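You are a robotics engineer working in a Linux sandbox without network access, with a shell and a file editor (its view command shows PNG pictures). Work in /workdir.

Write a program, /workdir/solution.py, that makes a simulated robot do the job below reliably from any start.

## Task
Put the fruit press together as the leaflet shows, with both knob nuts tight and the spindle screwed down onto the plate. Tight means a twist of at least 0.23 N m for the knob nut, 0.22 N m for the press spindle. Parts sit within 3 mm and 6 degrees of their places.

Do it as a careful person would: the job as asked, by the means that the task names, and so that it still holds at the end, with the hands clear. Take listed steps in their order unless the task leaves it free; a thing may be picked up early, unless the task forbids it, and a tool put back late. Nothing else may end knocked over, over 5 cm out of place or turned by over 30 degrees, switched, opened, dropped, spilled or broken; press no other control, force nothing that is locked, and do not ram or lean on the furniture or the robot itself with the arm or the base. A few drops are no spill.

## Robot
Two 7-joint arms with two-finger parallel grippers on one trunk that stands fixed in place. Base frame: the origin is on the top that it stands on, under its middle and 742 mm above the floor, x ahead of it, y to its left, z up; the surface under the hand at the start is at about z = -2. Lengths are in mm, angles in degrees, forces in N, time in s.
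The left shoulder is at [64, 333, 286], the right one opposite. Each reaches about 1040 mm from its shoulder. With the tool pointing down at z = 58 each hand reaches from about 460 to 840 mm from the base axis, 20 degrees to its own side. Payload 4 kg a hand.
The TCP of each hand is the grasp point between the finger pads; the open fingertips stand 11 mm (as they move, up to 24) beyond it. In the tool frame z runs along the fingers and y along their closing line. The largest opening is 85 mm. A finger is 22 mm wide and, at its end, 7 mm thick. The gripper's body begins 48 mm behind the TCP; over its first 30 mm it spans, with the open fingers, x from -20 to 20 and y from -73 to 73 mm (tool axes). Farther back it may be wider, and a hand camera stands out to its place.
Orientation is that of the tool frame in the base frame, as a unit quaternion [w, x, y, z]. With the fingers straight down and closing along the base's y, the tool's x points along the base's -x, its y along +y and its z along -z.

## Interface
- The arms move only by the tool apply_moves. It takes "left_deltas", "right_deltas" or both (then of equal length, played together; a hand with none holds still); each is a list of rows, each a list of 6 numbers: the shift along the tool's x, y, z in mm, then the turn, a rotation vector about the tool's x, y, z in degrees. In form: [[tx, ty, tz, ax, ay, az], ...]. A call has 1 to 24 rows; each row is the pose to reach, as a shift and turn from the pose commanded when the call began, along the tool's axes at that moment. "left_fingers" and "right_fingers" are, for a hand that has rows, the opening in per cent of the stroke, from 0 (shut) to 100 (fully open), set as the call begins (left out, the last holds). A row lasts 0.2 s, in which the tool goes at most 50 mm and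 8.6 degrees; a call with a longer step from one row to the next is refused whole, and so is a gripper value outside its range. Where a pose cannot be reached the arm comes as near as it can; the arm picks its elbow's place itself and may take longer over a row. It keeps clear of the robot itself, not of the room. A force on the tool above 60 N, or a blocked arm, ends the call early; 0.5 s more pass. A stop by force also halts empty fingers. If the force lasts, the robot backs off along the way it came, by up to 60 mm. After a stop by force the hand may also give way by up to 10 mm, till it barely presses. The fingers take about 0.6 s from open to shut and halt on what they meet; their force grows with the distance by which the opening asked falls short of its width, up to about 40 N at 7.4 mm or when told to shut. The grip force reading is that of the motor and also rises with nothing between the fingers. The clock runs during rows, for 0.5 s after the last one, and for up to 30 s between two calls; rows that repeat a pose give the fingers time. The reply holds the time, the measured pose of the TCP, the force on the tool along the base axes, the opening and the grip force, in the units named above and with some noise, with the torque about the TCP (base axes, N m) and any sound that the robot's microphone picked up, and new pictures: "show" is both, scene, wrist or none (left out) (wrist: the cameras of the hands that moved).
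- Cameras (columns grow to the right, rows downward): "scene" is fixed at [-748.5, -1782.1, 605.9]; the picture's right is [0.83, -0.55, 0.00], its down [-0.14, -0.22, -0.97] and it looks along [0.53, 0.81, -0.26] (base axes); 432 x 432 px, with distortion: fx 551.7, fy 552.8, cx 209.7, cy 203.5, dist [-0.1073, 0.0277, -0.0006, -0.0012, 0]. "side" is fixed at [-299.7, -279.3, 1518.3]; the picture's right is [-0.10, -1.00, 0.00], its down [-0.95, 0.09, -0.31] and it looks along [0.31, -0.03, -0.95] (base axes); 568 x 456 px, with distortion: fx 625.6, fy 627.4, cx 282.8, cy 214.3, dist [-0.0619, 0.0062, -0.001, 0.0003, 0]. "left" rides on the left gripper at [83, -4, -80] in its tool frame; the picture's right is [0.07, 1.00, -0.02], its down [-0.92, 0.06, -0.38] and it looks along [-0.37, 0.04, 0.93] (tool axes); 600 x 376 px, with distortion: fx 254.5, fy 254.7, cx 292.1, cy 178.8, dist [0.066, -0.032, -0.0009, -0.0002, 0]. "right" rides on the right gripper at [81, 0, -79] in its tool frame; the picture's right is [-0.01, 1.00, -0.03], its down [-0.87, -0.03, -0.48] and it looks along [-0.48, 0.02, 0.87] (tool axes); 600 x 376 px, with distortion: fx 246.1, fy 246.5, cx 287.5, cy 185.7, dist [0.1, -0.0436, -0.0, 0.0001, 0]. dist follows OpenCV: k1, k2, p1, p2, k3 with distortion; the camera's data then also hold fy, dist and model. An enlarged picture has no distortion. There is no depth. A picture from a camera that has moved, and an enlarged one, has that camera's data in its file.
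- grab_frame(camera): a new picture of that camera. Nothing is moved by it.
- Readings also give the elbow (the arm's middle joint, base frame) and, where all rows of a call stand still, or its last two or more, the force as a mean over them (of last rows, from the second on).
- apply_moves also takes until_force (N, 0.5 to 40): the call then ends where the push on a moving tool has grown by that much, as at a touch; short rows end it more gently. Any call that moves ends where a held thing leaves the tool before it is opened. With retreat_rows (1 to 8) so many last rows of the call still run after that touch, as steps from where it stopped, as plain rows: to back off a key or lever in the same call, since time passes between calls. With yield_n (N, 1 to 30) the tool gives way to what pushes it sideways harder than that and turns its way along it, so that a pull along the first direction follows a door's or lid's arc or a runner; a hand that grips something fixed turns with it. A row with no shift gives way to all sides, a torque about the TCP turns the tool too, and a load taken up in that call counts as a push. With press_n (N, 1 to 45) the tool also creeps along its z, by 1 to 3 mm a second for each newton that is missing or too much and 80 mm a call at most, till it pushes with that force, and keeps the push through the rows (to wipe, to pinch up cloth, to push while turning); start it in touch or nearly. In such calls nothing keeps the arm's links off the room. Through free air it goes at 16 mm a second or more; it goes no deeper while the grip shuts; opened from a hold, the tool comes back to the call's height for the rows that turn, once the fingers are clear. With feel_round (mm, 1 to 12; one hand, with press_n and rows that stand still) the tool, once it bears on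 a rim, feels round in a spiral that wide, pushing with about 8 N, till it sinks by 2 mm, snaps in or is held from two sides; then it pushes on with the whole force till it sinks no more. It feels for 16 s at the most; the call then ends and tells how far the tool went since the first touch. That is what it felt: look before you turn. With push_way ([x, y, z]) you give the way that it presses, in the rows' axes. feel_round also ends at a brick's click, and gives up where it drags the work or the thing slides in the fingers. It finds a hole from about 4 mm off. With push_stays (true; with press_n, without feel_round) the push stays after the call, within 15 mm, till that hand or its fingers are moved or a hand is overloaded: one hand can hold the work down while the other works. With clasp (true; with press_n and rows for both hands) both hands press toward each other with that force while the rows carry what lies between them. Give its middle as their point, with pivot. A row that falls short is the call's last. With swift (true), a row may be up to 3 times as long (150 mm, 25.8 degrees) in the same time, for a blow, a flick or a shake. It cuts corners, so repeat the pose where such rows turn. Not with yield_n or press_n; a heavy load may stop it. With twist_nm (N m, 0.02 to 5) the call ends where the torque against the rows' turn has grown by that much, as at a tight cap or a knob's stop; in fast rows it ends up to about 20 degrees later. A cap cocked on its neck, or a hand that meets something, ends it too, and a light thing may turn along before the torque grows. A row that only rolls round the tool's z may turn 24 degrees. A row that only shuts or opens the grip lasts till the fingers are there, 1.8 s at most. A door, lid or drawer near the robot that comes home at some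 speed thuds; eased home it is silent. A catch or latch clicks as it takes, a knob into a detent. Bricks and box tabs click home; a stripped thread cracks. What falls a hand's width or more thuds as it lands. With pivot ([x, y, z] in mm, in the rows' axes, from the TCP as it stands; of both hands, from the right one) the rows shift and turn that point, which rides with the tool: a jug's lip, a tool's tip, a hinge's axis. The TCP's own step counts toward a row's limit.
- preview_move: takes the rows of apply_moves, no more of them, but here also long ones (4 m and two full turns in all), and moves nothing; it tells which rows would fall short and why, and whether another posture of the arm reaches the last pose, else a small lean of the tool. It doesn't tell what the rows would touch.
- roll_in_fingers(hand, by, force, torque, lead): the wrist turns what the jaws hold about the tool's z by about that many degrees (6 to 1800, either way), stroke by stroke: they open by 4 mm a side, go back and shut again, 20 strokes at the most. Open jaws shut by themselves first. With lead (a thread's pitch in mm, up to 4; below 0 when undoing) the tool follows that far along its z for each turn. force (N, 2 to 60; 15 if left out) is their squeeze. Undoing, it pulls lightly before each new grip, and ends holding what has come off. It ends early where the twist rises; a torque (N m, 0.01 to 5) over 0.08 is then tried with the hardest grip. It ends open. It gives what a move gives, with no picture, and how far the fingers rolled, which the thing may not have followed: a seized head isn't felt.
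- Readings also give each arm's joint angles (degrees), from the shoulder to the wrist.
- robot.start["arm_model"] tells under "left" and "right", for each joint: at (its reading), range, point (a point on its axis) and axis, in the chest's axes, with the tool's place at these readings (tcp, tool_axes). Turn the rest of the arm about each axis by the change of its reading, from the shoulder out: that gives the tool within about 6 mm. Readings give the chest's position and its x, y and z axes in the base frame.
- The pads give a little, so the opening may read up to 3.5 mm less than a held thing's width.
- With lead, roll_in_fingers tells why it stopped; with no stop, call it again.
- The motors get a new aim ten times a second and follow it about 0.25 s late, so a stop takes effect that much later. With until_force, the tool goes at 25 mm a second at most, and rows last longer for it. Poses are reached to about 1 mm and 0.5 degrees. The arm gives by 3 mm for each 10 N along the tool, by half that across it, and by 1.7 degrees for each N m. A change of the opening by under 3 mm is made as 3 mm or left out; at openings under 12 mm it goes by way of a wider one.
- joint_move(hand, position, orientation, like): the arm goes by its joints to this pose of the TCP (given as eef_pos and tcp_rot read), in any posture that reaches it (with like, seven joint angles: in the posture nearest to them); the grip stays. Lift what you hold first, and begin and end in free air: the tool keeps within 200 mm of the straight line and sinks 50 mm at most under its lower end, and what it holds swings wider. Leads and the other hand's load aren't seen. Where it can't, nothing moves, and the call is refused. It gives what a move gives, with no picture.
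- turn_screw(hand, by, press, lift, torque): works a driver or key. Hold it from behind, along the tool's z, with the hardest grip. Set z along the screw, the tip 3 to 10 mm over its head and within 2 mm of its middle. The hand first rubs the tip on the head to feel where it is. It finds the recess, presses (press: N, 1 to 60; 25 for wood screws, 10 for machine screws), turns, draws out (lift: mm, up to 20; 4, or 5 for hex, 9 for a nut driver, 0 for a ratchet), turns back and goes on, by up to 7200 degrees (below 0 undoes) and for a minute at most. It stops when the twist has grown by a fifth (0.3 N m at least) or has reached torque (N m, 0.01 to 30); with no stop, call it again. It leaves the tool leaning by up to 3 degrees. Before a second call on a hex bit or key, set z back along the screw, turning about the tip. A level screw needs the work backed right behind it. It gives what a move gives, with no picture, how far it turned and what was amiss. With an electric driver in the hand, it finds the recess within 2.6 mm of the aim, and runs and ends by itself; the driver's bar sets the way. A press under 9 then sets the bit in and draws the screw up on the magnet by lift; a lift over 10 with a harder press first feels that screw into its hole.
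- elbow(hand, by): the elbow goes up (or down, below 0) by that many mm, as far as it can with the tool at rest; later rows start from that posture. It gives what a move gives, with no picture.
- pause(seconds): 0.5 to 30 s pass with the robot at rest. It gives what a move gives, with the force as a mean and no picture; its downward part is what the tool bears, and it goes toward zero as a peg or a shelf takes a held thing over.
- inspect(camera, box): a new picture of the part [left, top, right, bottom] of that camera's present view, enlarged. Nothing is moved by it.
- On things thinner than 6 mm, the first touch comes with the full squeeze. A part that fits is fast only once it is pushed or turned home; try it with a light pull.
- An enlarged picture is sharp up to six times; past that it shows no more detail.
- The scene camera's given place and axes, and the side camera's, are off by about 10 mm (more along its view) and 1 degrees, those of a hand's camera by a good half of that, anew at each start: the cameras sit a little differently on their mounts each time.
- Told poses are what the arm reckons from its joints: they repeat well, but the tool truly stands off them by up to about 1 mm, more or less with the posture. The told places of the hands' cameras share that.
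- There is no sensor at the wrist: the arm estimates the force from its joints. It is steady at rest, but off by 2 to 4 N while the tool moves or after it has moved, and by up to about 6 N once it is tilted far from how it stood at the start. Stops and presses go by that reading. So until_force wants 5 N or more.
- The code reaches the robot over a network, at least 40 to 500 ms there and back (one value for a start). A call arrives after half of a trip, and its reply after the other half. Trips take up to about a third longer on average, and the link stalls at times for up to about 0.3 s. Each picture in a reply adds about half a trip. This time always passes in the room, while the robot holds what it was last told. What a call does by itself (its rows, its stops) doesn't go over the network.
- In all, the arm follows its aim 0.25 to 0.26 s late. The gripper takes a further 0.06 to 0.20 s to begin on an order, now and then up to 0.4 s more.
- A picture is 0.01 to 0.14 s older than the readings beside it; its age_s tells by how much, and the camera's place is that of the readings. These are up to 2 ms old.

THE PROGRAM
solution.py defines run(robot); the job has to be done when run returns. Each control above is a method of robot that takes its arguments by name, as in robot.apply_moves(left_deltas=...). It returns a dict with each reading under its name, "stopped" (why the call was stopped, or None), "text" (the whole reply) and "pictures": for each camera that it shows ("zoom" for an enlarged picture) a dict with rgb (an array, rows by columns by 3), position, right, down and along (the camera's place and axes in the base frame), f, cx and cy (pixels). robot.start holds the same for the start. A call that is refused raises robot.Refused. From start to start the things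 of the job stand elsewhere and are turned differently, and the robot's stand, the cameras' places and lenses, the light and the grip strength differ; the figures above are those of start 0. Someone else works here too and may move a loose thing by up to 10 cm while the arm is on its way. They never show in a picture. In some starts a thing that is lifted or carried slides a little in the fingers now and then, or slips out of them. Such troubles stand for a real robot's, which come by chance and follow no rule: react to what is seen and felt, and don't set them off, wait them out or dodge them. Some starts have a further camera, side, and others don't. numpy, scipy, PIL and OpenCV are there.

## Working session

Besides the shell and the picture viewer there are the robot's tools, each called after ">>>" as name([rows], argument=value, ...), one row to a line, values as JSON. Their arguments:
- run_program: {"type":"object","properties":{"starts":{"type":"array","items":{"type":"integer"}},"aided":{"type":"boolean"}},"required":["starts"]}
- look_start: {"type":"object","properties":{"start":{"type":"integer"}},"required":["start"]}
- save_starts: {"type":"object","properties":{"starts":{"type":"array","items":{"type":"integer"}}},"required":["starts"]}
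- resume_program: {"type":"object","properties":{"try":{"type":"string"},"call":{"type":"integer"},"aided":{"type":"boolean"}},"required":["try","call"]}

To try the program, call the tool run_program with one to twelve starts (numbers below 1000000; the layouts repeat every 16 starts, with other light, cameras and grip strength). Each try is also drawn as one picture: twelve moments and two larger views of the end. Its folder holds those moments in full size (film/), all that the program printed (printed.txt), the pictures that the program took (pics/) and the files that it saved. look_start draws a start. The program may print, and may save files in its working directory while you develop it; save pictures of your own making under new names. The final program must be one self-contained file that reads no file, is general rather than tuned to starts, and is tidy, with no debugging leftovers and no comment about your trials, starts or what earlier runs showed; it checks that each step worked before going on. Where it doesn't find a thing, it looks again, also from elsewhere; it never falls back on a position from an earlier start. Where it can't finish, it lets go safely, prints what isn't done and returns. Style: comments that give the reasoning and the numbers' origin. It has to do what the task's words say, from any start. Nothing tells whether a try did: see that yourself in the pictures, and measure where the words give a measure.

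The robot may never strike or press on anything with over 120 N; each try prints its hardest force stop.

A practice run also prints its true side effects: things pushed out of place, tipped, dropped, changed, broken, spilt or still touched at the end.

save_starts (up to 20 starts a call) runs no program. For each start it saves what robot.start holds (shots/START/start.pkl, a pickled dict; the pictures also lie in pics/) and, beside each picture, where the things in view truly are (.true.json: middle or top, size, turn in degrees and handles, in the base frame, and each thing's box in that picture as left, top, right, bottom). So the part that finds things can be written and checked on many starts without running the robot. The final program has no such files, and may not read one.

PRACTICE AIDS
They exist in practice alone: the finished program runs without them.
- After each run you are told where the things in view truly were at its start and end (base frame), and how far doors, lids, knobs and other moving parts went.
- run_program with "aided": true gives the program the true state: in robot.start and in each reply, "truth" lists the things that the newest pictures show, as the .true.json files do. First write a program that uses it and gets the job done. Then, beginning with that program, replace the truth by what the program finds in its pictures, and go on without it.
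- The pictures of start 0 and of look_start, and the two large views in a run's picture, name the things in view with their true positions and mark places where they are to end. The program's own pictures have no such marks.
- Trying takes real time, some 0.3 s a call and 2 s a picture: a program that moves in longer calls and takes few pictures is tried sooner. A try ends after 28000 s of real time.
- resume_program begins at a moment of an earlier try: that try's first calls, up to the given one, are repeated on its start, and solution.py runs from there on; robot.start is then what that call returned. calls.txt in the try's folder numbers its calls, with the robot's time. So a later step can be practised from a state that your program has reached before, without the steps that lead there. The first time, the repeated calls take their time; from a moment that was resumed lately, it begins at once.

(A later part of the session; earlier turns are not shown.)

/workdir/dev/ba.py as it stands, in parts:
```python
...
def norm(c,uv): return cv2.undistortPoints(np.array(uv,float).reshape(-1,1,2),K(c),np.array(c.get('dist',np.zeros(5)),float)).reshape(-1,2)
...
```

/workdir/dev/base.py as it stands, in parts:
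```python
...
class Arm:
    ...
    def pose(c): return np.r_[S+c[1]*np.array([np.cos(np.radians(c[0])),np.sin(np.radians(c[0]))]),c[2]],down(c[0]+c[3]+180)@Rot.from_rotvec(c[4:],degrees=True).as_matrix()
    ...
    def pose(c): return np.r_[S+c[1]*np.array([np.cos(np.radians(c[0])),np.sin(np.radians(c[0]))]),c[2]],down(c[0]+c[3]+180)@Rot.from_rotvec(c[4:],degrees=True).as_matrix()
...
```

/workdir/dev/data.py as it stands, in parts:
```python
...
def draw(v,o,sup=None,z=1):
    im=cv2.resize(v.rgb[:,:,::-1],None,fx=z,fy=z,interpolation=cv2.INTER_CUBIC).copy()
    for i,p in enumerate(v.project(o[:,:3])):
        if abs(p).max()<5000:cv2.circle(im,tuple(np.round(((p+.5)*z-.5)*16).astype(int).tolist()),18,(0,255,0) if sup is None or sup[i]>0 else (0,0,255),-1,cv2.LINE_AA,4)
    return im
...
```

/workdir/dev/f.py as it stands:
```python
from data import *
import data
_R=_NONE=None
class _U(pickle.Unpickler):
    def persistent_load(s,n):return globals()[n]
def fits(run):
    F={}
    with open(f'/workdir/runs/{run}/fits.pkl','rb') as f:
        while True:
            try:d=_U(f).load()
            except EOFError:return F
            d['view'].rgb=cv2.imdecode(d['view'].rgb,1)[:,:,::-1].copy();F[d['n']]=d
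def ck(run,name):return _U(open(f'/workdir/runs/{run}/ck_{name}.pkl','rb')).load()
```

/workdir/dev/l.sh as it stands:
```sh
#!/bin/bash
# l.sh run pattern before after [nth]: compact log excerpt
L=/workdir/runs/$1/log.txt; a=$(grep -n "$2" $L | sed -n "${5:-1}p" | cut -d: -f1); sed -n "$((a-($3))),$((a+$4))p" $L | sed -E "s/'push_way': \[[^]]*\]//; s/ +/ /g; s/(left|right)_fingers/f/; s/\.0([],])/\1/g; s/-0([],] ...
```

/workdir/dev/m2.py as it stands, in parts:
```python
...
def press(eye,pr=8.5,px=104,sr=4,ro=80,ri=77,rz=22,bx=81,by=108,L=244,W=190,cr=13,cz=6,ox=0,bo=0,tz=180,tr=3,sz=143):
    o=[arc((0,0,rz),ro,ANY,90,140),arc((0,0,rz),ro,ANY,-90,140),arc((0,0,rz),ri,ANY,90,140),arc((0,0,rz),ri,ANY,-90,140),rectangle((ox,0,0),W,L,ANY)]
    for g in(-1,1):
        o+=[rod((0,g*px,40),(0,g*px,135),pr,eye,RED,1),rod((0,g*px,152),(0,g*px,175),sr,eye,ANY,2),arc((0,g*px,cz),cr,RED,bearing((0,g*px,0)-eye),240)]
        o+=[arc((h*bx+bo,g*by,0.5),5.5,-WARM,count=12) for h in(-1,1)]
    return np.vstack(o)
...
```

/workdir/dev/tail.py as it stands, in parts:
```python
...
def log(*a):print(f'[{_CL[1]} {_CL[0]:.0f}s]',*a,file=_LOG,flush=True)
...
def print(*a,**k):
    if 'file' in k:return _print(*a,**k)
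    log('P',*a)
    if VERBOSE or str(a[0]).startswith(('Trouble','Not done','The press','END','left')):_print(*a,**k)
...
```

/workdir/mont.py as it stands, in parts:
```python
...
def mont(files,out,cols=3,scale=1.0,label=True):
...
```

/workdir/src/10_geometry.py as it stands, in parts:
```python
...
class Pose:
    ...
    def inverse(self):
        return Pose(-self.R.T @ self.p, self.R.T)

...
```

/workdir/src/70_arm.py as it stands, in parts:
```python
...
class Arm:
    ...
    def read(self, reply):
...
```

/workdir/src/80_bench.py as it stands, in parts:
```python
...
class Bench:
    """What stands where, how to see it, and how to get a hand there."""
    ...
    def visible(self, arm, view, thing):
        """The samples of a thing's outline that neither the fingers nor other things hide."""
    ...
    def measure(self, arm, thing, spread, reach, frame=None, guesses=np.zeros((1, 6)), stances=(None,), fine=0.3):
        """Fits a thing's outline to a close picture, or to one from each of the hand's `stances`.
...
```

```bash
cd /workdir && cat > dev/endstat.py <<'E'
import sys,glob,re,numpy as np
sys.path.insert(0,'.')
from f import ck
np.set_printoptions(suppress=True,precision=1,linewidth=200,floatmode='fixed')
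num=lambda s:np.array([float(x) for x in re.findall(r'-?\d+\.?\d*(?:e-?\d+)?',s)])
E=[]
for d in sorted(sum([glob.glob(f'../runs/{p}*') for p in sys.argv[1:]],[])):
    L=open(d+'/log.txt').read().split('\n');T={}
    if not any('put together' in l for l in L):continue
    for l in L:
        m=re.search(r'\] end ([a-z ]+) \[(.*)\] ',l)
        if m:T.setdefault(m[1],[]).append(num(m[2]))
    if len(T.get('stave',[]))<8:continue
    job=ck(d.split('/')[-1],'spindle');R=job.press.pose.R[:2,:2]
    h=num([l for l in L if 'P hoop' in l][-1].split('P hoop')[1])
    ax=np.mean(T['knob nut'],0);st=np.array(T['stave'])-ax
    ring=R.T@h[5:7];hoop=R.T@h[:2]
    E.append(np.r_[ax[:2],st.mean(0)[:2]-ring,T['iron hoop'][0][:2]-ax[:2]-hoop])
    print(d[8:],'ax',ax,'staves',st.mean(0)[:2],'meas',ring,'max %.1f'%np.linalg.norm(st[:,:2],axis=1).max(),'hoop',T['iron hoop'][0][:2]-ax[:2],'meas',hoop)
print(np.round(np.mean(E,0),2).tolist(),np.round(np.std(E,0),2).tolist())
E
cd dev && python3 endstat.py 069 071 072
```

```text
069_start26 ax [ 0.2 -0.1  0.1] staves [ 0.6 -0.6] meas [ 0.3 -0.6] max 1.7 hoop [ 0.3 -1.1] meas [ 0.3 -0.6]
069_start30 ax [-0.5  0.1  0.9] staves [ 0.4 -0.0] meas [-0.1  0.0] max 1.2 hoop [-0.2  1.4] meas [-1.0  1.5]
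069_start31 ax [-0.1 -0.2  0.4] staves [-0.2  0.5] meas [0.1 1.0] max 1.6 hoop [-0.9  0.7] meas [-0.7  1.3]
069_start33 ax [ 0.3 -0.5 -0.4] staves [-0.0  0.2] meas [-0.3  0.0] max 1.1 hoop [ 0.2 -1.0] meas [-0.7 -1.1]
069_start36 ax [-1.1 -0.5 -0.4] staves [0.8 0.2] meas [0.4 0.6] max 1.8 hoop [ 0.8 -0.6] meas [0.4 0.1]
071_start34 ax [-0.2 -0.2 -0.3] staves [ 0.1 -0.7] meas [-0.1 -0.1] max 1.4 hoop [-0.4 -0.6] meas [-0.3 -0.3]
071_start35 ax [-0.1  0.3  0.8] staves [ 0.3 -0.7] meas [-0.0 -0.1] max 1.7 hoop [ 0.5 -0.5] meas [-0.0 -0.1]
071_start37 ax [-0.1 -0.2  1.1] staves [ 0.0 -0.4] meas [ 0.2 -0.3] max 1.3 hoop [ 1.0 -0.2] meas [1.5 0.1]
071_start38 ax [ 0.2 -0.1  0.7] staves [ 0.4 -0.1] meas [-0.2  0.1] max 1.2 hoop [-1.0  0.1] meas [-1.2 -0.1]
071_start39 ax [-0.6 -0.4  0.2] staves [0.7 0.4] meas [0.7 0.5] max 1.8 hoop [-0.6 -0.4] meas [-0.9 -0.3]
071_start40 ax [-0.5 -0.1 -0.2] staves [0.8 0.0] meas [0.3 0.5] max 1.3 hoop [ 0.0 -0.0] meas [-0.2  0.1]
071_start41 ax [0.1 0.5 0.7] staves [-0.0 -0.4] meas [ 0.0 -0.5] max 0.8 hoop [-0.0 -1.5] meas [-0.1 -1.0]
072_start42 ax [-0.3 -0.2  0.9] staves [ 0.0 -0.6] meas [ 0.5 -0.6] max 1.5 hoop [-1.5  0.3] meas [-0.5  0.7]
072_start43 ax [ 0.4  0.5 -0.1] staves [-0.4 -0.1] meas [ 0.2 -0.1] max 1.6 hoop [-0.2 -1.0] meas [ 0.0 -0.7]
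072_start44 ax [ 0.3 -0.1 -0.4] staves [-0.1 -1.0] meas [-0.2 -0.1] max 1.3 hoop [ 0.5 -1.0] meas [ 0.2 -0.2]
072_start45 ax [ 0.1 -0.3 -0.0] staves [ 0.3 -0.2] meas [ 0.0 -0.3] max 1.1 hoop [0.1 1.4] meas [0.1 0.7]
072_start46 ax [-0.2  0.0  0.4] staves [ 1.2 -0.2] meas [0.4 0.3] max 1.9 hoop [ 1.1 -2.0] meas [ 0.8 -1.8]
072_start47 ax [0.4 0.1 0.8] staves [-0.4 -0.3] meas [-0.2  0.3] max 1.5 hoop [-0.9  0.7] meas [-0.7  0.5]
072_start48 ax [ 0.5  0.4 -0.0] staves [ 0.7 -1.1] meas [-0.4 -0.3] max 2.5 hoop [ 0.0 -0.5] meas [-0.2 -0.0]
[-0.06, -0.05, 0.2, -0.3, 0.11, -0.24] [0.4, 0.3, 0.42, 0.33, 0.4, 0.35]
```

```bash
cd /workdir && cat src/30_edges.py src/40_search.py && sed -n 1,32p src/50_hand.py && cat dev/drop.py && ls dev
```

```text
# ------------------------------------------------------------------------------ outlines
# An outline is an array with one row for each sample: its point, its direction and a cue.
# The inside lies to the left of the direction, and the cue holds the weights of red, green
# and blue by which the inside exceeds the outside. Differences survive any colour cast.

BRIGHT = np.array([0.4, 0.4, 0.4])
DARK = -BRIGHT
WARM = np.array([1.0, 0.0, -1.0])
RED = np.array([1.0, -1.0, 0.0])
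YELLOW = np.array([0.0, 1.0, -1.0])
ANY = np.zeros(3)


def edge(points, directions, cue):
    return np.c_[points, unit(directions), np.tile(cue, (len(points), 1))]


def line(a, b, cue, step=3.0):
    a, b = np.array(a, float), np.array(b, float)
    count = max(2, int(round(np.linalg.norm(b - a) / step)))
    share = (np.arange(count)[:, None] + 0.75) / (count + 0.5)
    return edge(a + share * (b - a), np.tile(b - a, (count, 1)), cue)


def polygon(corners, cue, step=3.0):
    corners = np.array(corners, float)
    return np.vstack([line(a, b, cue, step) for a, b in zip(corners, np.roll(corners, -1, 0))])


def rectangle(centre, length, width, cue, yaw=0.0, step=3.0):
    corners = np.array([(1, 1, 0), (-1, 1, 0), (-1, -1, 0), (1, -1, 0)]) * (length / 2, width / 2, 0)
    return polygon(upright(centre, yaw)(corners), cue, step)


def arc(centre, radius, cue, middle=0.0, span=360.0, count=36):
    a = np.radians(middle + span * ((np.arange(count) + 0.5) / count - 0.5))
    return edge(centre + radius * np.c_[np.cos(a), np.sin(a), 0 * a], np.c_[-np.sin(a), np.cos(a), 0 * a], cue)


def rod(a, b, radius, eye, cue, step=3.0):
    """The two flanks that a cylinder from a to b shows to the eye."""
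    a, b = np.array(a, float), np.array(b, float)
    side = np.cross(unit(b - a), eye - a)
    if side @ side < 2 * radius ** 2:  # seen end on
        return np.empty((0, 9))
    side *= radius / np.sqrt(side @ side - radius ** 2)
    return np.vstack([line(a + side, b + side, cue, step), line(b - side, a - side, cue, step)])


def solid(sections, eye, step):
    """The silhouette and the sharp creases of a body lofted through level polygons."""
    faces = [sections[0][::-1], sections[-1]] + [
        np.array([lower[i - 1], lower[i], upper[i], upper[i - 1]])
        for lower, upper in zip(sections, sections[1:]) for i in range(len(lower))]
    normals = {}
    for face in faces:
        area = np.cross(face, np.roll(face, -1, 0)).sum(0)
        if np.linalg.norm(area) > 1:
            normals.update({(tuple(a), tuple(b)): unit(area) for a, b in zip(face, np.roll(face, -1, 0))})
    lines = []
    for (a, b), normal in normals.items():
        beyond = normals.get((b, a), normal)
        if normal @ (eye - a) > 0 and (beyond @ (eye - a) <= 0 or normal @ beyond < 0.7 and a < b):
            lines.append(line(a, b, ANY, step if a[2] == b[2] else 2 * step))
    return np.vstack(lines)


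def moved(outline, pose, scale=1.0):
    return np.c_[pose(scale * outline[:, :3]), outline[:, 3:6] @ pose.R.T, outline[:, 6:]]


def edges_near(view, outline, reach):
    """Searches `reach` mm to both sides of each sample for colour steps that suit its cue.

    Gives the samples' pixels, their outward normals in mm per pixel, and the offsets (mm)
    and strengths (0 to 1) of the best steps."""
    pixels = view.project(outline[:, :3])
    along = unit(view.project(outline[:, :3] + 0.1 * outline[:, 3:6]) - pixels)
    out = np.c_[-along[:, 1], along[:, 0]]
    per_mm = view.f[0] / np.maximum((outline[:, :3] - view.eye.p) @ view.eye.R[:, 2], 30)
    spacing = np.maximum(0.5, reach * per_mm / 24)
    across = spacing[:, None, None] * np.arange(-28, 29)[:, None] * out[:, None]
    strip = pixels[:, None, None] + np.array([-2.4, -1.2, 0, 1.2, 2.4])[:, None, None] * along[:, None, None]
    profile = view.colours((strip + across[:, None]).reshape(len(pixels), -1, 2))
    profile = cv2.GaussianBlur(profile.reshape(len(pixels), 5, -1, 3).mean(1), (7, 1), 1.3)
    drop = profile[:, :-4] - profile[:, 4:]
    cue = outline[:, None, 6:]
    step = np.where(cue.any(-1), (drop * cue).sum(-1), 0.7 * np.linalg.norm(drop, axis=-1))
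    before, here, after = step[:, :-2], step[:, 1:-1], step[:, 2:]
    place = np.arange(-25, 26) + 0.5 * (before - after) / np.minimum(before - 2 * here + after, -1e-6)
    # Steps under 3 grey levels are grain; from about 20 on, one is as good as another.
    height = np.where((here > before) & (here >= after), np.maximum(here - 3, 0), 0)
    height *= view.contains(pixels, 4)[:, None]
    best = np.argsort(-height, axis=1)[:, :4]
    height, place = np.take_along_axis(height, best, 1), np.take_along_axis(place, best, 1)
    strength = height / (0.5 * height + 0.5 * height[:, :1] + 6)
    return pixels, out / per_mm[:, None], np.clip(place, -26, 26) * (spacing / per_mm)[:, None], strength


def settle(trace, views, spread, reach, fine=0.3):
    """Finds the x for which the outlines trace(x, view) lie on the edges of all views.

    `spread` is how far each entry of x may be from zero. The tolerance shrinks from `reach`
    to `fine` mm, so that the outline as a whole decides which edges are its own. Returns x
    and, for each view, the support (0 to 1) of each sample, NaN where it is out of sight."""
    spread = np.array(spread, float)
    x = np.zeros(len(spread))
    for width in (reach, max(reach / 3, 4 * fine)):
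        slopes, offsets, strengths, seen = [], [], [], []
        for view in views:
            pixels, out, offset, strength = edges_near(view, trace(x, view), width)
            slopes.append(np.stack([100 * ((view.project(trace(x + nudge, view)[:, :3]) - pixels) * out).sum(1)
                                    for nudge in np.diag(spread / 100)], 1))
            offsets.append(offset)
            strengths.append(strength)
            seen.append(view.contains(pixels, 4))
        slope, offset, strength = np.vstack(slopes), np.vstack(offsets), np.vstack(strengths)
        so_far, change = x / np.maximum(spread, 1e-9), np.zeros(len(x))
        for tolerance in np.r_[np.geomspace(width / 2, fine, 16), [fine] * 4]:
            miss = offset - (slope @ change)[:, None]
            pull = strength * np.exp(-0.5 * (miss / tolerance) ** 2)
            share = pull / (pull.sum(1, keepdims=True) + 0.3)
            # Neighbouring samples err alike, so five of them count as one against the spread.
            weighted = slope.T / (5 * tolerance ** 2)
            change += np.linalg.solve((weighted * share.sum(1)) @ slope + np.eye(len(x)),
                                      weighted @ (share * miss).sum(1) - so_far - change)
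        x = x + change * spread
    support = np.where(np.concatenate(seen), (strength * (np.abs(miss) < 2 * fine)).max(1) > 0.3, np.nan)
    return x, np.split(support, np.cumsum([len(s) for s in seen])[:-1])


def weakest(view, outline, support):
    """The share of an outline that is supported, in the direction where it is least.

    A plain mean would be content with a long part that has slid along its length."""
    along = unit(view.project(outline[:, :3] + 0.1 * outline[:, 3:6]) - view.project(outline[:, :3]))
    weights = (along @ np.array([heading(a)[:2] for a in range(0, 180, 15)]).T) ** 2
    return float((np.nan_to_num(support) @ weights / (weights.sum(0) + 1)).min())


# ------------------------------------------------------------------------------ searching

class Chart:
    """Several views laid onto level planes. Edges that lie in a plane add up there, while
    those above or below it fall on a different cell in each view and fade."""

    CELL = 2.0  # mm; about one pixel of a camera half a metre up

    def __init__(self, views, low, high):
        self.low = np.array(low[:2], float)
        self.size = tuple(fft.next_fast_len(int(n)) for n in (np.array(high[:2]) - self.low) / self.CELL)
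        self.sheets, self.layer = [], lru_cache(maxsize=8)(self.layer)
        for view in views:
            lens = np.array([[view.f[0], 0, view.centre[0]], [0, view.f[1], view.centre[1]], [0, 0, 1]])
            columns, rows = np.meshgrid(*map(np.arange, view.size))
            rays = unit(np.dstack([columns, rows, np.ones_like(rows)]) @ np.linalg.inv(lens).T)
            clear = cv2.erode(cv2.undistort(1 - view.fingers(), lens, view.dist), np.ones((7, 7)), borderValue=0)
            # A view counts by its pixels per square millimetre of the plane.
            weight = clear * np.maximum(-rays @ view.eye.R[2], 0) ** 3 * (view.f[0] / view.eye.p[2]) ** 2
            rgb = cv2.undistort(view.rgb, lens, view.dist)
            self.sheets.append((lens @ view.eye.R.T, view.eye.p, rgb, weight.astype(np.float32)))

    def points(self, z):
        columns, rows = np.meshgrid(*map(np.arange, self.size))
        return np.dstack([columns, rows, 0 * rows]) * self.CELL + np.r_[self.low, z]

    def steps(self, z, cue):
        """For each view, its steps in the plane z (complex, at most 1 long) and their weight."""
        for camera, eye, rgb, weight in self.sheets:
            plane = camera @ np.c_[self.CELL * np.eye(3)[:, :2], np.r_[self.low, z] - eye]
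            shade, weight = (cv2.warpPerspective(sheet, plane, self.size, flags=cv2.INTER_LINEAR | cv2.WARP_INVERSE_MAP)
                             for sheet in (rgb @ np.float32(cue), weight))
            step = cv2.Sobel(shade, -1, 1, 0, scale=0.25) + 1j * cv2.Sobel(shade, -1, 0, 1, scale=0.25)
            yield step / (np.abs(step) + 12), weight  # 12 grey levels count half

    def layer(self, z, cue):
        """The spectrum of all views' mean step."""
        total, weights = 0, 0.05
        for step, weight in self.steps(z, cue):
            total, weights = total + step * weight, weights + weight
        return fft.fft2(gaussian_filter(total / weights, 1.0))

    def bare(self, z):
        """The cells of the plane z that at least two views show within a wide area without edges."""
        votes = 0
        for step, weight in self.steps(z, BRIGHT):
            smooth = (np.abs(gaussian_filter(step, 1.5)) < 0.22) & (weight > 0.04)  # 3.5 grey levels; 5 mm a pixel
            smooth = cv2.erode(smooth.astype(np.uint8), np.ones((5, 5)))
            _, areas, sizes, _ = cv2.connectedComponentsWithStats(smooth)
            votes = votes + smooth * (sizes[areas, cv2.CC_STAT_AREA] * self.CELL ** 2 > 160 ** 2)  # wider than any part
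        return votes >= 2

    def seek(self, outline, foot, scale, yaws, count=1, where=None):
        """The `count` best places of an upright outline, as (score, pose), best first.

        `where` tells for an array of points whether it may stand there."""
        outline = outline[outline[:, 6:].any(1)]
        kinds, kind = np.unique(np.c_[outline[:, 2].round(), outline[:, 6:]], axis=0, return_inverse=True)
        layers = [self.layer(foot + scale * z, tuple(cue)) for z, *cue in kinds]
        best, best_yaw = np.full(self.size[::-1], -1.0), np.zeros(self.size[::-1])
        for yaw in yaws:
            turned, spectrum = moved(outline, upright((0, 0, 0), yaw), scale), 0
            for number, layer in enumerate(layers):
                samples = turned[kind.ravel() == number]
                stamp = np.zeros(best.shape, np.complex64)
                column, row = np.round(samples[:, :2] / self.CELL).astype(int).T
                np.add.at(stamp, (row, column), 1j * (samples[:, 3] + 1j * samples[:, 4]))
                spectrum = spectrum + layer * fft.fft2(stamp).conj()
            score = fft.ifft2(spectrum).real / len(outline)
            best_yaw[score > best] = yaw
            best = np.maximum(best, score)
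        found, points = [], self.points(foot)
        if where:
            best[~where(points)] = -1
        for _ in range(count):
            _, score, _, cell = cv2.minMaxLoc(best)
            found.append((score, upright(points[cell[::-1]], best_yaw[cell[::-1]])))
            cv2.circle(best, cell, 15, -1, -1)
        return found


# ------------------------------------------------------------------------------ the hand

STROKE = 85.0


def hand_axes(yaw, tilt=0.0):
    """Fingers down and the camera on the side `yaw`; a tilt above zero raises the camera.

    The tilt is about the closing line, so the pads stay parallel to upright faces."""
    return turn(z=yaw) @ np.diag([1.0, -1.0, -1.0]) @ turn(y=tilt)


def fingertip(opening):
    """How far the tips stand beyond the TCP: an arc through the stated 11 and 24 mm."""
    return np.sqrt(57.5 ** 2 - (opening / 2 - 5.7) ** 2) - 33.1


def beads(a, b, radius, xs=(0,)):
    """Overlapping spheres (x, y, z, radius) from a to b, repeated at each offset in xs."""
    count = 2 + int(np.linalg.norm(np.subtract(b, a)) / (1.3 * radius))
    return [(p[0] + x, p[1], p[2], radius) for p in np.linspace(a, b, count) for x in xs]


@lru_cache(maxsize=None)
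def finger_spheres(opening):
    """The fingers in the tool's frame, as one hand's camera shows those of the other."""
    y, z = opening / 2, fingertip(opening)
    finger = np.array(beads((0, y + 3.7, z - 3.5), (0, y + 3.7, z - 35), 3.9, (-7.3, 0, 7.3))  # pad
                      + beads((0, y + 9, z - 11), (0, y + 9, z - 35), 5, (-3, 3))  # its backing
                      + beads((0, y + 7.5, z - 44), (0, 13, -78), 6.5, (-13, 0, 13))  # inner link
                      + beads((0, y + 14, z - 46), (0, y + 25, z - 51), 6.5, (-7, 7))  # knuckle
                      + beads((0, y + 25, z - 51), (0, 56 + y / 7, -64 - y / 2), 8, (-3, 3)))  # outer link
def true_of(robot,job,name,near=None):
    T={}
    for cam in ('scene','side',job.arms[0].name):
        try:r=robot.grab_frame(camera=cam)
        except Exception:continue
        for t in r['truth']:
            if t['name']==name:T[tuple(t['centre'])]=t
    return list(T.values())
def main(robot):
    job=Job(robot);job.work('finding',job.lay_out)
    arm=job.arms[0];rng=np.random.default_rng(1)
    for thing,n in [(job.nuts[0],5),(job.nuts[1],5),(job.plate,4),(job.beam,3),(job.hoop,2)]:
        home=thing.pose.p.copy();out=[]
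        for k in range(n):
            try:
                plan=job.choose(thing,Place([arm],thing.pose))
                if not plan:out.append('noplan');break
                job.take(thing,plan);job.tried.clear()
                way=heading(bearing(home-arm.foot)+rng.choice([-90,90]))
                goal=arm.aim.shifted((home-thing.pose.p)*(1,1,0)-30*way).raised(job.table+210-thing.pose.p[2])
                job.travel(arm,goal)
                arm.load=None
                arm.follow([arm.aim.shifted(way*45*i) for i in (1,2,3)],85)
                arm.follow([arm.aim]*12)
                others=[t for t in job.things if type(t) is type(thing) and t is not thing]
                T=[t for t in true_of(robot,job,thing.name) if all(apart(np.array(t['centre']),o.pose.p)>8 for o in others)]
                if not T:out.append('unseen');break
                t=T[0];out.append((int(apart(np.array(t['centre']),home)),t['tilt']))
                thing.pose=upright((*t['centre'][:2],job.table),t['yaw']+90)
                if t['tilt']>3 or t['centre'][2]>job.table+thing.height/2+3:out.append(t['centre']);break
            except (Trouble,robot.Refused) as e:
                out.append(str(e)[:40])
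                try:job.back_off()
                except Exception:pass
                break
        _print(thing.name,out);checkpoint(job,'d'+str(id(thing)%1000))
    checkpoint(job,'end');_JOB[:]=[]
a1.py
a2.py
a3.py
a4.py
ba.py
ba2.py
bare0.npy
bare1.npy
bare10.npy
bare11.npy
bare12.npy
bare13.npy
bare14.npy
bare15.npy
bare2.npy
bare3.npy
bare4.npy
bare5.npy
bare6.npy
bare7.npy
bare8.npy
bare9.npy
base.py
cal.py
d1.py
d2.py
d3.py
d4.py
data.py
det0.pkl
det1.pkl
det11.pkl
det12.pkl
det13.pkl
det14.pkl
det2.pkl
det3.pkl
det4.pkl
det5.pkl
det6.pkl
det7.pkl
det8.pkl
det9.pkl
drop.py
e1.py
e2.py
e3.py
e4.py
e5.py
e6.py
e7.py
endstat.py
f.py
g1.py
g2.py
g3.py
grab.py
h.py
l.sh
lean.py
m.py
m1.py
m2.py
m3.py
m4.py
m5.py
mock.py
mount0.npy
mount1.npy
mount11.npy
mount12.npy
mount13.npy
mount14.npy
mount2.npy
mount3.npy
mount4.npy
mount5.npy
mount6.npy
mount7.npy
mount8.npy
mount9.npy
n1.py
n2.py
n3.py
o1.txt
o2.txt
p.sh
pins.py
q.py
q1.py
q2.py
r0.pkl
r1.pkl
sift.pkl
sl.py
slides.npy
slides.py
slips.py
st.py
sv.py
sv2.py
sv3.py
sv4.py
sv5.py
t1.py
t2.py
t3.py
t4.py
t5.py
tail.py
tip.py
tip2.py
tip3.py
tip4.py
tip5.py
tipv.pkl
tz.py
w.py
x.py
```

```bash
cd /workdir && cat src/10_geometry.py && cat dev/f.py dev/mock.py
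```

```text
from collections import Counter, namedtuple
from contextlib import contextmanager
from copy import copy
from functools import lru_cache, partial
from itertools import product

import cv2
import numpy as np
from scipy import fft
from scipy.ndimage import distance_transform_edt, gaussian_filter, label
from scipy.optimize import least_squares, linear_sum_assignment
from scipy.spatial import Delaunay, KDTree
from scipy.spatial.transform import Rotation

UP = np.array([0.0, 0.0, 1.0])


class Trouble(Exception):
    """A step did not work; the message tells what was seen or felt."""


# ------------------------------------------------------------------------------ geometry

def wrap(angle, period=360.0):
    return (angle + period / 2) % period - period / 2


def unit(v):
    return v / np.maximum(np.linalg.norm(v, axis=-1, keepdims=True), 1e-9)


def apart(a, b):
    """The distance between points as seen from above."""
    return np.linalg.norm((a - b)[..., :2], axis=-1)


def bearing(v):
    return float(np.degrees(np.arctan2(v[1], v[0])))


def heading(angle):
    return np.array([np.cos(np.radians(angle)), np.sin(np.radians(angle)), 0.0])


def turn(x=0.0, y=0.0, z=0.0):
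    """The matrix of a rotation vector given in degrees."""
    return cv2.Rodrigues(np.radians(np.array([x, y, z], float)))[0]


def turn_vector(matrix):
    return Rotation.from_matrix(matrix).as_rotvec(degrees=True)


class Pose:
    """A place and its axes; `a @ b` chains two poses, `a(points)` maps points."""

    def __init__(self, p=(0, 0, 0), R=np.eye(3)):
        self.p, self.R = np.array(p, float), np.array(R, float)

    def __matmul__(self, other):
        return Pose(self(other.p), self.R @ other.R)

    def __call__(self, points):
        return np.asarray(points, float) @ self.R.T + self.p

    def inverse(self):
        return Pose(-self.R.T @ self.p, self.R.T)

    def shifted(self, by):
        return Pose(self.p + by, self.R)

    def raised(self, by):
        return self.shifted(by * UP)

    def spun(self, angle):
        """The same place, turned about the vertical."""
        return Pose(self.p, turn(z=angle) @ self.R)

    @property
    def yaw(self):
        return bearing(self.R[:, 0])

    @property
    def lean(self):
        """The angle between the z axis and the upward vertical."""
        return float(np.degrees(np.arccos(np.clip(self.R[2, 2], -1, 1))))


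def upright(p, yaw=0.0):
    return Pose(p, turn(z=yaw))


from data import *
import data
_R=_NONE=None
class _U(pickle.Unpickler):
    def persistent_load(s,n):return globals()[n]
def fits(run):
    F={}
    with open(f'/workdir/runs/{run}/fits.pkl','rb') as f:
        while True:
            try:d=_U(f).load()
            except EOFError:return F
            d['view'].rgb=cv2.imdecode(d['view'].rgb,1)[:,:,::-1].copy();F[d['n']]=d
def ck(run,name):return _U(open(f'/workdir/runs/{run}/ck_{name}.pkl','rb')).load()
from cal import *
import copy,data,builtins
G=data.__dict__
G['print']=lambda *a,**k:None
BASE={}
BASE=BY
def place(a,p):
    q=a.joints(p)
    if q is None or not a.reaches(p):raise Trouble('MOCK unreachable')
    if abs(q[6])>175:raise Trouble('MOCK q7')
    a.pose=a.aim=p;a.angles=q
    if a.load:a.load.pose=p@a.hold
def follow(a,poses,opening=None,**k):
    if opening is not None:a.opening=min(opening,85)
    for p in poses[::3]+poses[-1:]:place(a,p)
Arm.follow=follow
def swing(a,g):a.pose=a.aim=g;a.angles=a.joints(g);a.load and setattr(a.load,'pose',g@a.hold)
Arm.swing=swing
Arm.trim=lambda a,g,w=0:place(a,g)
Arm.shut=lambda a,t,g:setattr(a,'opening',g.width)
Arm.zoom=lambda *a:object()
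def measure(s,arm,thing,spread,reach,frame=None,guesses=None,stances=(None,),fine=0):
    for st in stances:
        if st:arm.go(st,25)
    return thing.pose,1.0
Bench.measure=measure
Bench.visible=lambda *a:np.zeros((20,9))
G['settle']=lambda tr,V,sp,r:(np.zeros(len(sp)),[0]*len(V));G['weakest']=lambda *a:1
def sink(s,arm,pl):place(arm,pl.pose.raised(pl.short)@arm.hold.inverse());return True
def catch(s,arm,pl):
    for a in range(0,pl.stroke+1,20):place(arm,pl.pose.spun(-a)@arm.hold.inverse())
    return True
Fitter.sink,Fitter.catch=sink,catch
def tighten(s,thing,seat):
    arm=s.arms[0];grip=min(thing.grips(), key=lambda grip: (grip.cost, abs(grip.pose.yaw)))
    thing.pose=upright((*thing.pose.p[:2],seat),bearing(thing.pose.p-arm.foot)+90);s.travel(arm,(thing.pose@grip.pose).raised(38),grip.opening)
    for a in range(0,181,30):
        place(arm,thing.pose.spun(-a)@grip.pose)
        g=s.gaps(arm,arm.pose,grip.opening,[o for o in s.obstacles(arm,thing) if not isinstance(o,(Press,Beam))])
        if g.min()<3:s.notes.append(f'tighten gap {g.min():.0f}')
    s.release(arm,grip.opening)
Fitter.tighten=tighten
def true_basket(s,lee):
    arm=s.arms[0];seat=s.press.at(z=Press.FLOOR+s.SHOULDERS);s.see_basket(arm,seat)
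    if lee>1:return
    R=s.rng
    s.press_hoop(arm,seat,R.uniform(0,360),24);s.pinch_basket(arm,seat,R.uniform(0,360));s.centre_basket(arm,seat)
    top=s.staves[R.integers(8)].pose(s.staves[0].height*UP);s.wipe_stave(arm,top,top+1);s.see_basket(arm,seat)
Job.true_basket=true_basket
_take=Fitter.take
def take(s,t,p):
    if p.arm is not s.arms[0]:s.notes.append('helper')
    if p.cost>25:s.notes.append(f'{t.name} cost {p.cost:.0f}')
    _take(s,t,p)
Fitter.take=take
_so=Fitter.stopovers
def so(s,t):s.notes.append('stopover '+t.name);return _so(s,t)
Fitter.stopovers=so
def gap(a,b):return min(a.distance(b.pose(b.rims())*(1,1,0)+a.pose.p[2]*UP).min(),b.distance(a.pose(a.rims())*(1,1,0)+b.pose.p[2]*UP).min())
class R:Refused=ZeroDivisionError
def bare(k):
    f=f'/workdir/dev/bare{k}.npy'
    if not os.path.exists(f):
        j,V=allviews(BY[k]);np.save(f,Chart(V,(-160,-950),(900,950)).bare(j.table))
    return np.load(f)
def recognise(s,nut,views):nut.lay(getattr(nut,'true',0));return True
Bench.recognise=recognise
Bench.spot=Bench.spot_nut=lambda s,arm,t,c:True
Arm.look=lambda a:a.first
_tip=Job.tip_up
def tip(s,nut):
    s.notes.append('tip');_tip(s,nut);nut.true-=90;nut.pose=upright((*nut.pose.p[:2],s.table),nut.pose.yaw)
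Job.tip_up=tip
_skim=Fitter.skim
def skim(s,arm,goal):
    a=apart(arm.aim.p,goal.p);_skim(s,arm,goal);s.sk.append(f'{arm.load.name[-4:-2]}{a:.0f}>{apart(arm.aim.p,goal.p):.0f}')
Fitter.skim=skim
def layout(seed):
    rng=np.random.default_rng(seed);j=ck(BASE[seed%16],'stavering');j.rng=rng;j.notes=[];j.sk=[];j.robot=R
    for t in j.things:t.lost=False;t.stood=t.pose
    j.chart=Chart([],(-160,-950),(900,950))
    free=[t for t in j.things if isinstance(t,(Ring,Beam,Plate,Hoop,Rack,Block,Nut,Leaflet))]
    kids={t:[o for o in j.things if isinstance(t,Rack) and isinstance(o,Stave) or isinstance(t,Block) and isinstance(o,Spindle)] for t in free}
    fixed=[j.things[0]]+[Column(Pose(a.foot)) for a in j.arms]
    def move(t,d,yaw):
        M=Pose(t.pose.p+d,turn(z=yaw))@Pose(t.pose.p).inverse()
        for o in [t]+kids.get(t,[])+(j.studs if t is j.press else []):o.pose=M@o.pose
    def ok(t):
        return all(gap(t,o)>(-5 if o in fixed else 25 if not isinstance(o,Leaflet) and not isinstance(t,Leaflet) else 0) for o in free+fixed+[j.press] if o is not t) and t.pose.p[0]>-30
    if seed>=16:
        for t in [j.press]+list(rng.permutation(free)):
            for _ in range(12):
                k=0.4 if isinstance(t,(Press,Leaflet)) else 1
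                d,yaw=np.r_[rng.uniform(-70,70,2),0]*k,rng.uniform(-30,30)*k;move(t,d,yaw)
                if ok(t):break
                move(t,-d,-yaw)
    j.chart.bare=lambda z:bare(seed%16);j.map_table()
    a=j.arms[0];swing(a,a.station(0))
    return j,free,fixed
def go(seed):
    j,_,_=layout(seed);msgs=[]
    G['print']=lambda *a,**k:str(a[0]).startswith('Trouble') and msgs.append(a[0][13:])
    steps=[('posts',j.gauge_posts)]+j.steps()[1:]
    def fall(n):
        if hasattr(n,'true'):return
        while True:
            p=j.press.pose(j.rng.uniform(-1,1,3)*(350,600,0))
            if j.clutter.query(p[:2])[0]>10 and min(o.distance(p) for o in j.obstacles(j.arms[0],n))>20:break
        n.true=int(j.rng.choice([90,90,180]));n.pose=upright(p,j.rng.uniform(0,360));n.lost=True;j.sk.append(f'fell{n.true}@{p[0]:.0f},{p[1]:.0f}')
    if os.environ.get('FALL'):steps[14:14]=[('f',partial(fall,j.nuts[1]))];steps[13:13]=[('f',partial(fall,j.nuts[0]))]
    while steps and j.work(*steps[0],4):del steps[0]
    return j,steps,msgs
if __name__=='__main__':
    if sys.argv[1]=='gaps':
        for k in range(16):
            j,free,fixed=layout(k);A=free+[j.press];L=[t for t in A if isinstance(t,Leaflet)][0];A.remove(L)
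            print(k,round(min(gap(a,b) for a in A for b in A if a is not b)),round(min(gap(a,b) for a in A for b in fixed)),round(min(gap(a,L) for a in A)),round(gap(j.press,L)),end=' | ')
    else:
        for seed in range(*map(int,sys.argv[1:])):
            t=time.time();j,steps,msgs=go(seed)
            print(seed,'FAIL' if steps else 'ok',round(time.time()-t),dict(Counter(j.notes)) or '',dict(Counter(msgs)) or '',*(j.sk if steps or os.environ.get('SK') else ()),flush=True)
```

```bash
cd /workdir && cat ed.py && cat dev/data.py && sed -n 32,40p src/50_hand.py && grep -h "HELD" runs/07[12]_*/log.txt | grep -v guesses | sed -E 's/.*fit [0-9]+ ([a-z ]+) HELD ([0-9.]+).*/\1 \2/' | awk '{k=$1 $2; v=$NF; sub(/[0-9.]+$/,"",k); n[k]++; if(v<0.6)l[k]++; if(v<0.42)m[k]++} END{for(k in n)print k,n[k],l[k]+0,m[k]+0}'; dev/l.sh 069_start32 "STEP stave 4" 0 40 | cut -c1-200 | tail -30
```

```text
def sub(f,a,b,n=1):
    f='/workdir/src/'+[x for x in __import__('os').listdir('/workdir/src') if x.startswith(str(f))][0] if isinstance(f,int) else f
    s=open(f).read();assert s.count(a)>=1,('missing',a);assert n!=1 or s.count(a)==1,('many',a);open(f,'w').write(s.replace(a,b))
def between(f,a,b,new):
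    f='/workdir/src/'+[x for x in __import__('os').listdir('/workdir/src') if x.startswith(str(f))][0] if isinstance(f,int) else f
    s=open(f).read();assert s.count(a)==1,(s.count(a),a);i=s.index(a);j=s.index(b,i+len(a)) if b else len(s);open(f,'w').write(s[:i]+new+s[j:])
import glob,pickle,os,sys,json,time
src=''.join(open(f).read() for f in sorted(glob.glob('/workdir/src/*.py')))
exec(compile(src,'src','exec'))
sys.path.append('/workdir')
from mont import mont
np.set_printoptions(suppress=True,precision=2,linewidth=200)
def load(run):
    L=pickle.load(open(f'{run}/log.pkl','rb'))
    for c in L:
        if c['rgb'].ndim<3:c['rgb']=cv2.imdecode(c['rgb'],1)
    return L
SUR={int(r.split('start')[1]):r for r in glob.glob('/workdir/runs/00[89]_start*')}
def mounts(k,force=False):
    f=f'/workdir/dev/mount{k}.npy'
    if force or not os.path.exists(f):
        L=load(SUR[k]);M=[]
        for a in('left','right'):
            t=time.time();V=[View(c,Pose(),Pose(c['p'],c['R'])) for c in L if c['arm']==a]
            m,n=calibrate(V);M.append(np.r_[m.p,turn_vector(m.R)]);print(k,a,M[-1],n,round(time.time()-t,1))
        np.save(f,M)
    return {a:Pose(x[:3],turn(*x[3:])) for a,x in zip(('left','right'),np.load(f))}
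def views(k,run=None):
    M=mounts(k);V=[]
    for c in load(run or SUR[k]):
        v=View(c,M[c['arm']],Pose(c['p'],c['R']));v.tag=c['tag'];v.arm=c['arm'];v.truth=c.get('truth');V.append(v)
    return V
def tri(obs):
    A=np.zeros((3,3));b=np.zeros(3)
    for v,uv in obs:
        d=v.eye.R@v.rays(np.array([uv]))[0];Q=np.eye(3)-np.outer(d,d);A+=Q;b+=Q@v.eye.p
    P=np.linalg.solve(A,b);return P,np.array([np.linalg.norm(v.project(P)-uv) for v,uv in obs])
def onz(v,uv,z):
    d=v.eye.R@v.rays(np.array([uv]))[0];return v.eye.p+d*(z-v.eye.p[2])/d[2]
def filev(f,mount):
    c=json.load(open(f[:-4]+'.json'));c['rgb']=cv2.imread(f)[:,:,::-1].copy();return View(c,mount,None)
def ortho(v,pose,half,res):
    g=np.mgrid[-half[1]:half[1]:res,-half[0]:half[0]:res]
    return v.colours(v.project(pose(np.stack([g[1],-g[0],0*g[0]],-1)))).astype(np.uint8)[:,:,::-1].copy()
def draw(v,o,sup=None,z=1):
    im=cv2.resize(v.rgb[:,:,::-1],None,fx=z,fy=z,interpolation=cv2.INTER_CUBIC).copy()
    for i,p in enumerate(v.project(o[:,:3])):
        if abs(p).max()<5000:cv2.circle(im,tuple(np.round(((p+.5)*z-.5)*16).astype(int).tolist()),18,(0,255,0) if sup is None or sup[i]>0 else (0,0,255),-1,cv2.LINE_AA,4)
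    return im
def measure(shape,pose,V,par,free=(3,3,3,0,0,2),s=0.924,reach=5,show=None,cols=3,z=1,ps=1.5):
    names=list(par)
    for it in range(2):
        p0=np.array([par[n] for n in names],float)
        def trace(x,v): return moved(shape(pose.inverse()(v.eye.p)/s,**dict(zip(names,p0+x[6:]))),pose@Pose(x[:3],turn(*x[3:6])),s)
        x,sup=settle(trace,V,list(free)+[ps]*len(names),reach if it==0 else 2)
        ims=[draw(v,trace(x,v),u,z) for v,u in zip(V,sup)]
        pose=pose@Pose(x[:3],turn(*x[3:6]));par=dict(zip(names,(p0+x[6:]).round(2).tolist()))
    print(pose.p,round(pose.yaw,2),round(pose.lean,2),par,np.array([np.nanmean(u) for u in sup]))
    if show:mont(ims,show,cols)
    return pose,ims
_line=line
def fixcounts(n=6):
    global line
    def line(a,b,cue,step=3.0):
        return _line(a,b,cue,np.linalg.norm(np.subtract(b,a))/(n*3/step))
                      + beads((0, y + 25, z - 51), (0, 56 + y / 7, -64 - y / 2), 8, (-3, 3)))  # outer link
    return np.vstack([finger, finger * (1, -1, 1, 1)])


PALM = np.array(beads((0, -22, -70), (0, 22, -70), 21) + beads((0, -22, -90), (0, 22, -90), 21)
                + beads((0, 0, -130), (0, 0, -310), 45)  # coupling and wrist
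                + beads((80, -6, -98), (80, 6, -98), 19) + beads((52, -4, -112), (52, 4, -112), 13)  # camera
                + beads((-42, -6, -97), (-42, 6, -97), 14)  # the box opposite it
                + beads((55, -18, -178), (55, 18, -178), 28))  # the housing above it
knobnut 99 1 0
ironhoop 62 13 7
stavering 61 0 0
pressingplate 88 7 2
pressspindle 45 8 8
crossbeam 62 0 0
stave 488 27 2
[191] r (7,[-16.5,0,-57.7,0,0,0]) -> [117.1,-593.2,167.9] F [0.1,1.1,0.1] Tz -0.22 op 6.8 34.4 
[192] fit 52 stave HELD 0.21 191 x [ 0.04 1.42 -1.58 -0.11 -1.6 -0.05] at [ 117.89 -593.22 58.23] yaw -41.6 lean 1.6 TRUE-fit [-8.1,13,-17.9] tilt 16
[193] fit 53 stave HELD 0.26 190 x [-0.33 -2.57 0.61 -0.09 0.26 -0.12] at [ 111.28 -594.72 55.51] yaw -41.6 lean 2.8 (27 guesses) TRUE-fit [-2.2,13.7,-15.2] tilt 16
[194] r (7,[-45.5,0,-158.7,0,0,0]) -> [116.9,-593.5,333.5] F [-0.7,-0.4,-0.8] Tz 0.02 op 6.8 33.5 
[195] joint r -> [248.1,-428.8,330.3] F [-1.4,-0.3,-0.9] Tz -0.11 op 6.8 34.2 
[196] joint r -> [232.6,-280.8,332.8] F [-0.2,-2.1,0.7] Tz -0.02 op 6.8 34.3 
[197] r (13,[44.1,-0.4,151.8,0,0,0]) -> [232.4,-281.1,175] F [-0.2,-0.4,0.7] Tz 0.12 op 6.8 34.3 
[198] fit 54 stave HELD 0.29 190 x [-0. 1.13 0.17 -0.22 1.98 -0.07] at [ 232.39 -287.72 67.07] yaw 176.6 lean 2.1 TRUE-fit [12.8,-3.4,-19.7] tilt 16
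[199] fit 55 stave HELD 0.38 191 x [ 0.01 1.31 0.32 0.62 -2.25 -0.11] at [ 231.77 -271.74 57.64] yaw 176.6 lean 5.2 (27 guesses) TRUE-fit [13,-12.5,-11.1] tilt 16
[200] r (5,[5.9,0,20.2,0,0,0]) -> [232.2,-281.1,153.9] F [0,-1,1.3] Tz 0.15 op 6.8 34.3 
[201] fit 56 stave ring 0.60 142 x [-2.53 2.55 0.6 0. 0. 0.2 ] at [ 278.69 -284.15 21.17] yaw -3.1 lean 0.0 TRUE-fit [-0.9,-2.3,1.2] tilt 0
[202] fit 57 stave HELD 0.08 191 x [ 0.01 1.63 0.49 0.38 -0.29 -0.03] at [ 230.91 -283.89 46.25] yaw 176.8 lean 0.3 TRUE-fit [13.8,-5,-20] tilt 16
[203] fit 58 stave HELD 0.44 191 x [-0.08 1.2 -0.12 0.78 0.85 -0.14] at [ 230.77 -281.85 40.64] yaw 176.7 lean 1.1 (27 guesses) TRUE-fit [13.5,-8.2,-14.4] tilt 16
[204] fit 59 stave HELD 0.27 220 x [ 1.47 -0.54 0.74 0.31 0.6 0.07] at [ 230.78 -281.42 41.36] yaw 176.8 lean 1.8 TRUE-fit [13.2,-9.1,-15.1] tilt 16
[205] r (7,[5.7,0,19.7,0,0,0]) {until_force: 12} -> [231.2,-281,146.6] F [-1,-1.9,3.9] Tz -0.04 op 6.8 34.0 stopped in row 6 (right hand): the force on the tool changed b
[206] r (4,[-6.5,-1,-11.1,-0.9,1.4,0]) -> [231.1,-283.2,158.5] F [0.1,-0.3,-1.1] Tz -0.06 op 6.8 34.3 
[207] fit 60 stave ring 0.59 160 x [ 0.25 -0.35 0.58 0. 0. 0.65] at [ 278.92 -284.51 21.75] yaw -2.4 lean 0.0 TRUE-fit [-0.1,-3.1,0.6] tilt 0
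[208] fit 61 stave HELD 0.43 225 x [ 0.03 0.31 -0.04 -0.21 -0.62 0. ] at [ 231.3 -279.77 46.01] yaw 176.8 lean 0.5 TRUE-fit [14.6,-9.9,-15.7] tilt 17
[209] fit 62 stave HELD 0.39 225 x [ 0.28 0.25 -0.12 -0.18 -0.44 0.01] at [ 231.31 -279.84 45.9 ] yaw 176.8 lean 0.3 (27 guesses) TRUE-fit [13.6,-10,-15.6] tilt 17
[210] r (6,[-2,-0.3,-0.2,-0.1,0,-0.5]) -> [230,-285.6,159.2] F [0.3,0.8,0.9] Tz 0.16 op 6.8 33.5 
[211] r (6,[-0.2,0.5,-0.2,0,0,-0.2]) -> [230.8,-285.9,159.5] F [1.2,-0.9,0.5] Tz 0.1 op 6.8 34.2 
[212] r (9,[6.5,-0.6,24.8,0,0,0]) {until_force: 12} -> [230.5,-285.9,147.2] F [0.1,-0.2,2.3] Tz 0.14 op 6.8 34.1 stopped in row 7 (right hand): the force on the tool chan
[213] r (4,[-2.2,0.2,-12.2,-0.1,-0.6,0.1]) -> [231.7,-284.7,159.6] F [0.1,-0.1,-0.4] Tz -0.1 op 6.5 33.3 
[214] fit 63 stave ring 0.58 152 x [ 0.13 -0.04 0.06 0. 0. 0.1 ] at [ 279.04 -284.56 21.81] yaw -2.3 lean 0.0 TRUE-fit [-0.2,-3,0.5] tilt 0
[215] fit 64 stave HELD 0.35 221 x [ 0.04 0.21 -1.38 0.24 -1.5 -0.03] at [ 231.42 -279.91 45.88] yaw 177.6 lean 1.4 TRUE-fit [14.4,-10.9,-15.6] tilt 17
[216] fit 65 stave HELD 0.44 221 x [ 0.1 0.11 -1.26 0.33 -0.66 0.01] at [ 231.08 -286.44 35.65] yaw 177.6 lean 2.5 (27 guesses) TRUE-fit [14.5,-8,-5.3] tilt 17
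[217] r (6,[0.5,-0.7,-0.2,0,0,0]) -> [230.2,-284.7,159] F [-0.4,0,1.2] Tz 0.12 op 6.5 34.0 
[218] r (6,[0.6,0.4,-0.6,0,0,0]) -> [230.7,-284,159.3] F [-0.4,0.2,0.4] Tz 0.27 op 6.5 34.1 
[219] r (9,[6.7,-0.5,24.4,0,0,0]) {until_force: 12} -> [230.8,-283.2,147.4] F [-0.8,-0.4,2.5] Tz 0.16 op 6.5 33.5 stopped in row 7 (right hand): the force on the tool cha
[220] r (4,[-5,0.1,-11.3,0,0.1,0]) -> [230.2,-285.3,159.8] F [-1.5,-0.3,-1.6] Tz -0.09 op 6.5 33.3 
```

```bash
cd /workdir/dev && cat > z1.py <<'E'
from f import *
F=fits('069_start32');ims=[]
class A:pass
for n in (53,55,58,62,65):
    d=F[n];b=Bench.__new__(Bench);b.things=d['things'];th=d['thing'];a=A();a.opening=d['opening'];a.zoom=lambda *x:d['view']
    th.pose=d['view'].tool@F[52]['view'].tool.inverse()@F[52]['thing'].pose
    pads=d['frame'];t=time.time()
    G=np.array([(x,0,-down,tip,swing,0) for x,down,tip,swing in product((0,-4,4),(15,20,25),(-15,15),range(-12,13,4))])
    pose,seen=b.measure(a,th,(1,1,2,3,1.5,0.5),4,pads,G)
    T=[t_ for t_ in d['truth'] if t_['name']=='stave'];m=pose(th.scale*np.array((3.2,0,59)));tr=min(T,key=lambda t:np.linalg.norm(t['centre']-m))
    th.pose=pose;p2,s2=b.measure(a,th,(4,1,4,3,1.5,0.5),2,pads)
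    print(n,round(seen,2),tr['centre']-m,round(pose.lean,1),tr['tilt'],round(s2,2),tr['centre']-p2(th.scale*np.array((3.2,0,59))),round(time.time()-t,1))
    th.pose=p2;ims.append(draw(d['view'],b.visible(a,d['view'],th)))
mont([cv2.resize(i,None,fx=300/i.shape[0],fy=300/i.shape[0]) for i in ims[:3]],'/workdir/v/a.png',3)
E
python3 z1.py
```

```text
53 0.55 [-1.43  1.59  3.78] 14.9 16 0.61 [-2.76 -0.09  6.27] 0.9
55 0.44 [ 0.74 -7.49 -4.08] 16.1 16 0.58 [-0.69 -8.92 -7.05] 0.9
58 0.48 [ 0.45 -1.21  4.6 ] 15.1 16 0.49 [ 0.12 -0.35  5.01] 0.9
62 0.48 [ 24.82 -13.99  -2.62] 19.7 17 0.28 [ 24.92 -13.6   -2.62] 0.9
65 0.47 [ 0.24 -5.49 -8.44] 17.6 17 0.44 [ 0.16 -5.59 -8.54] 1.0
```

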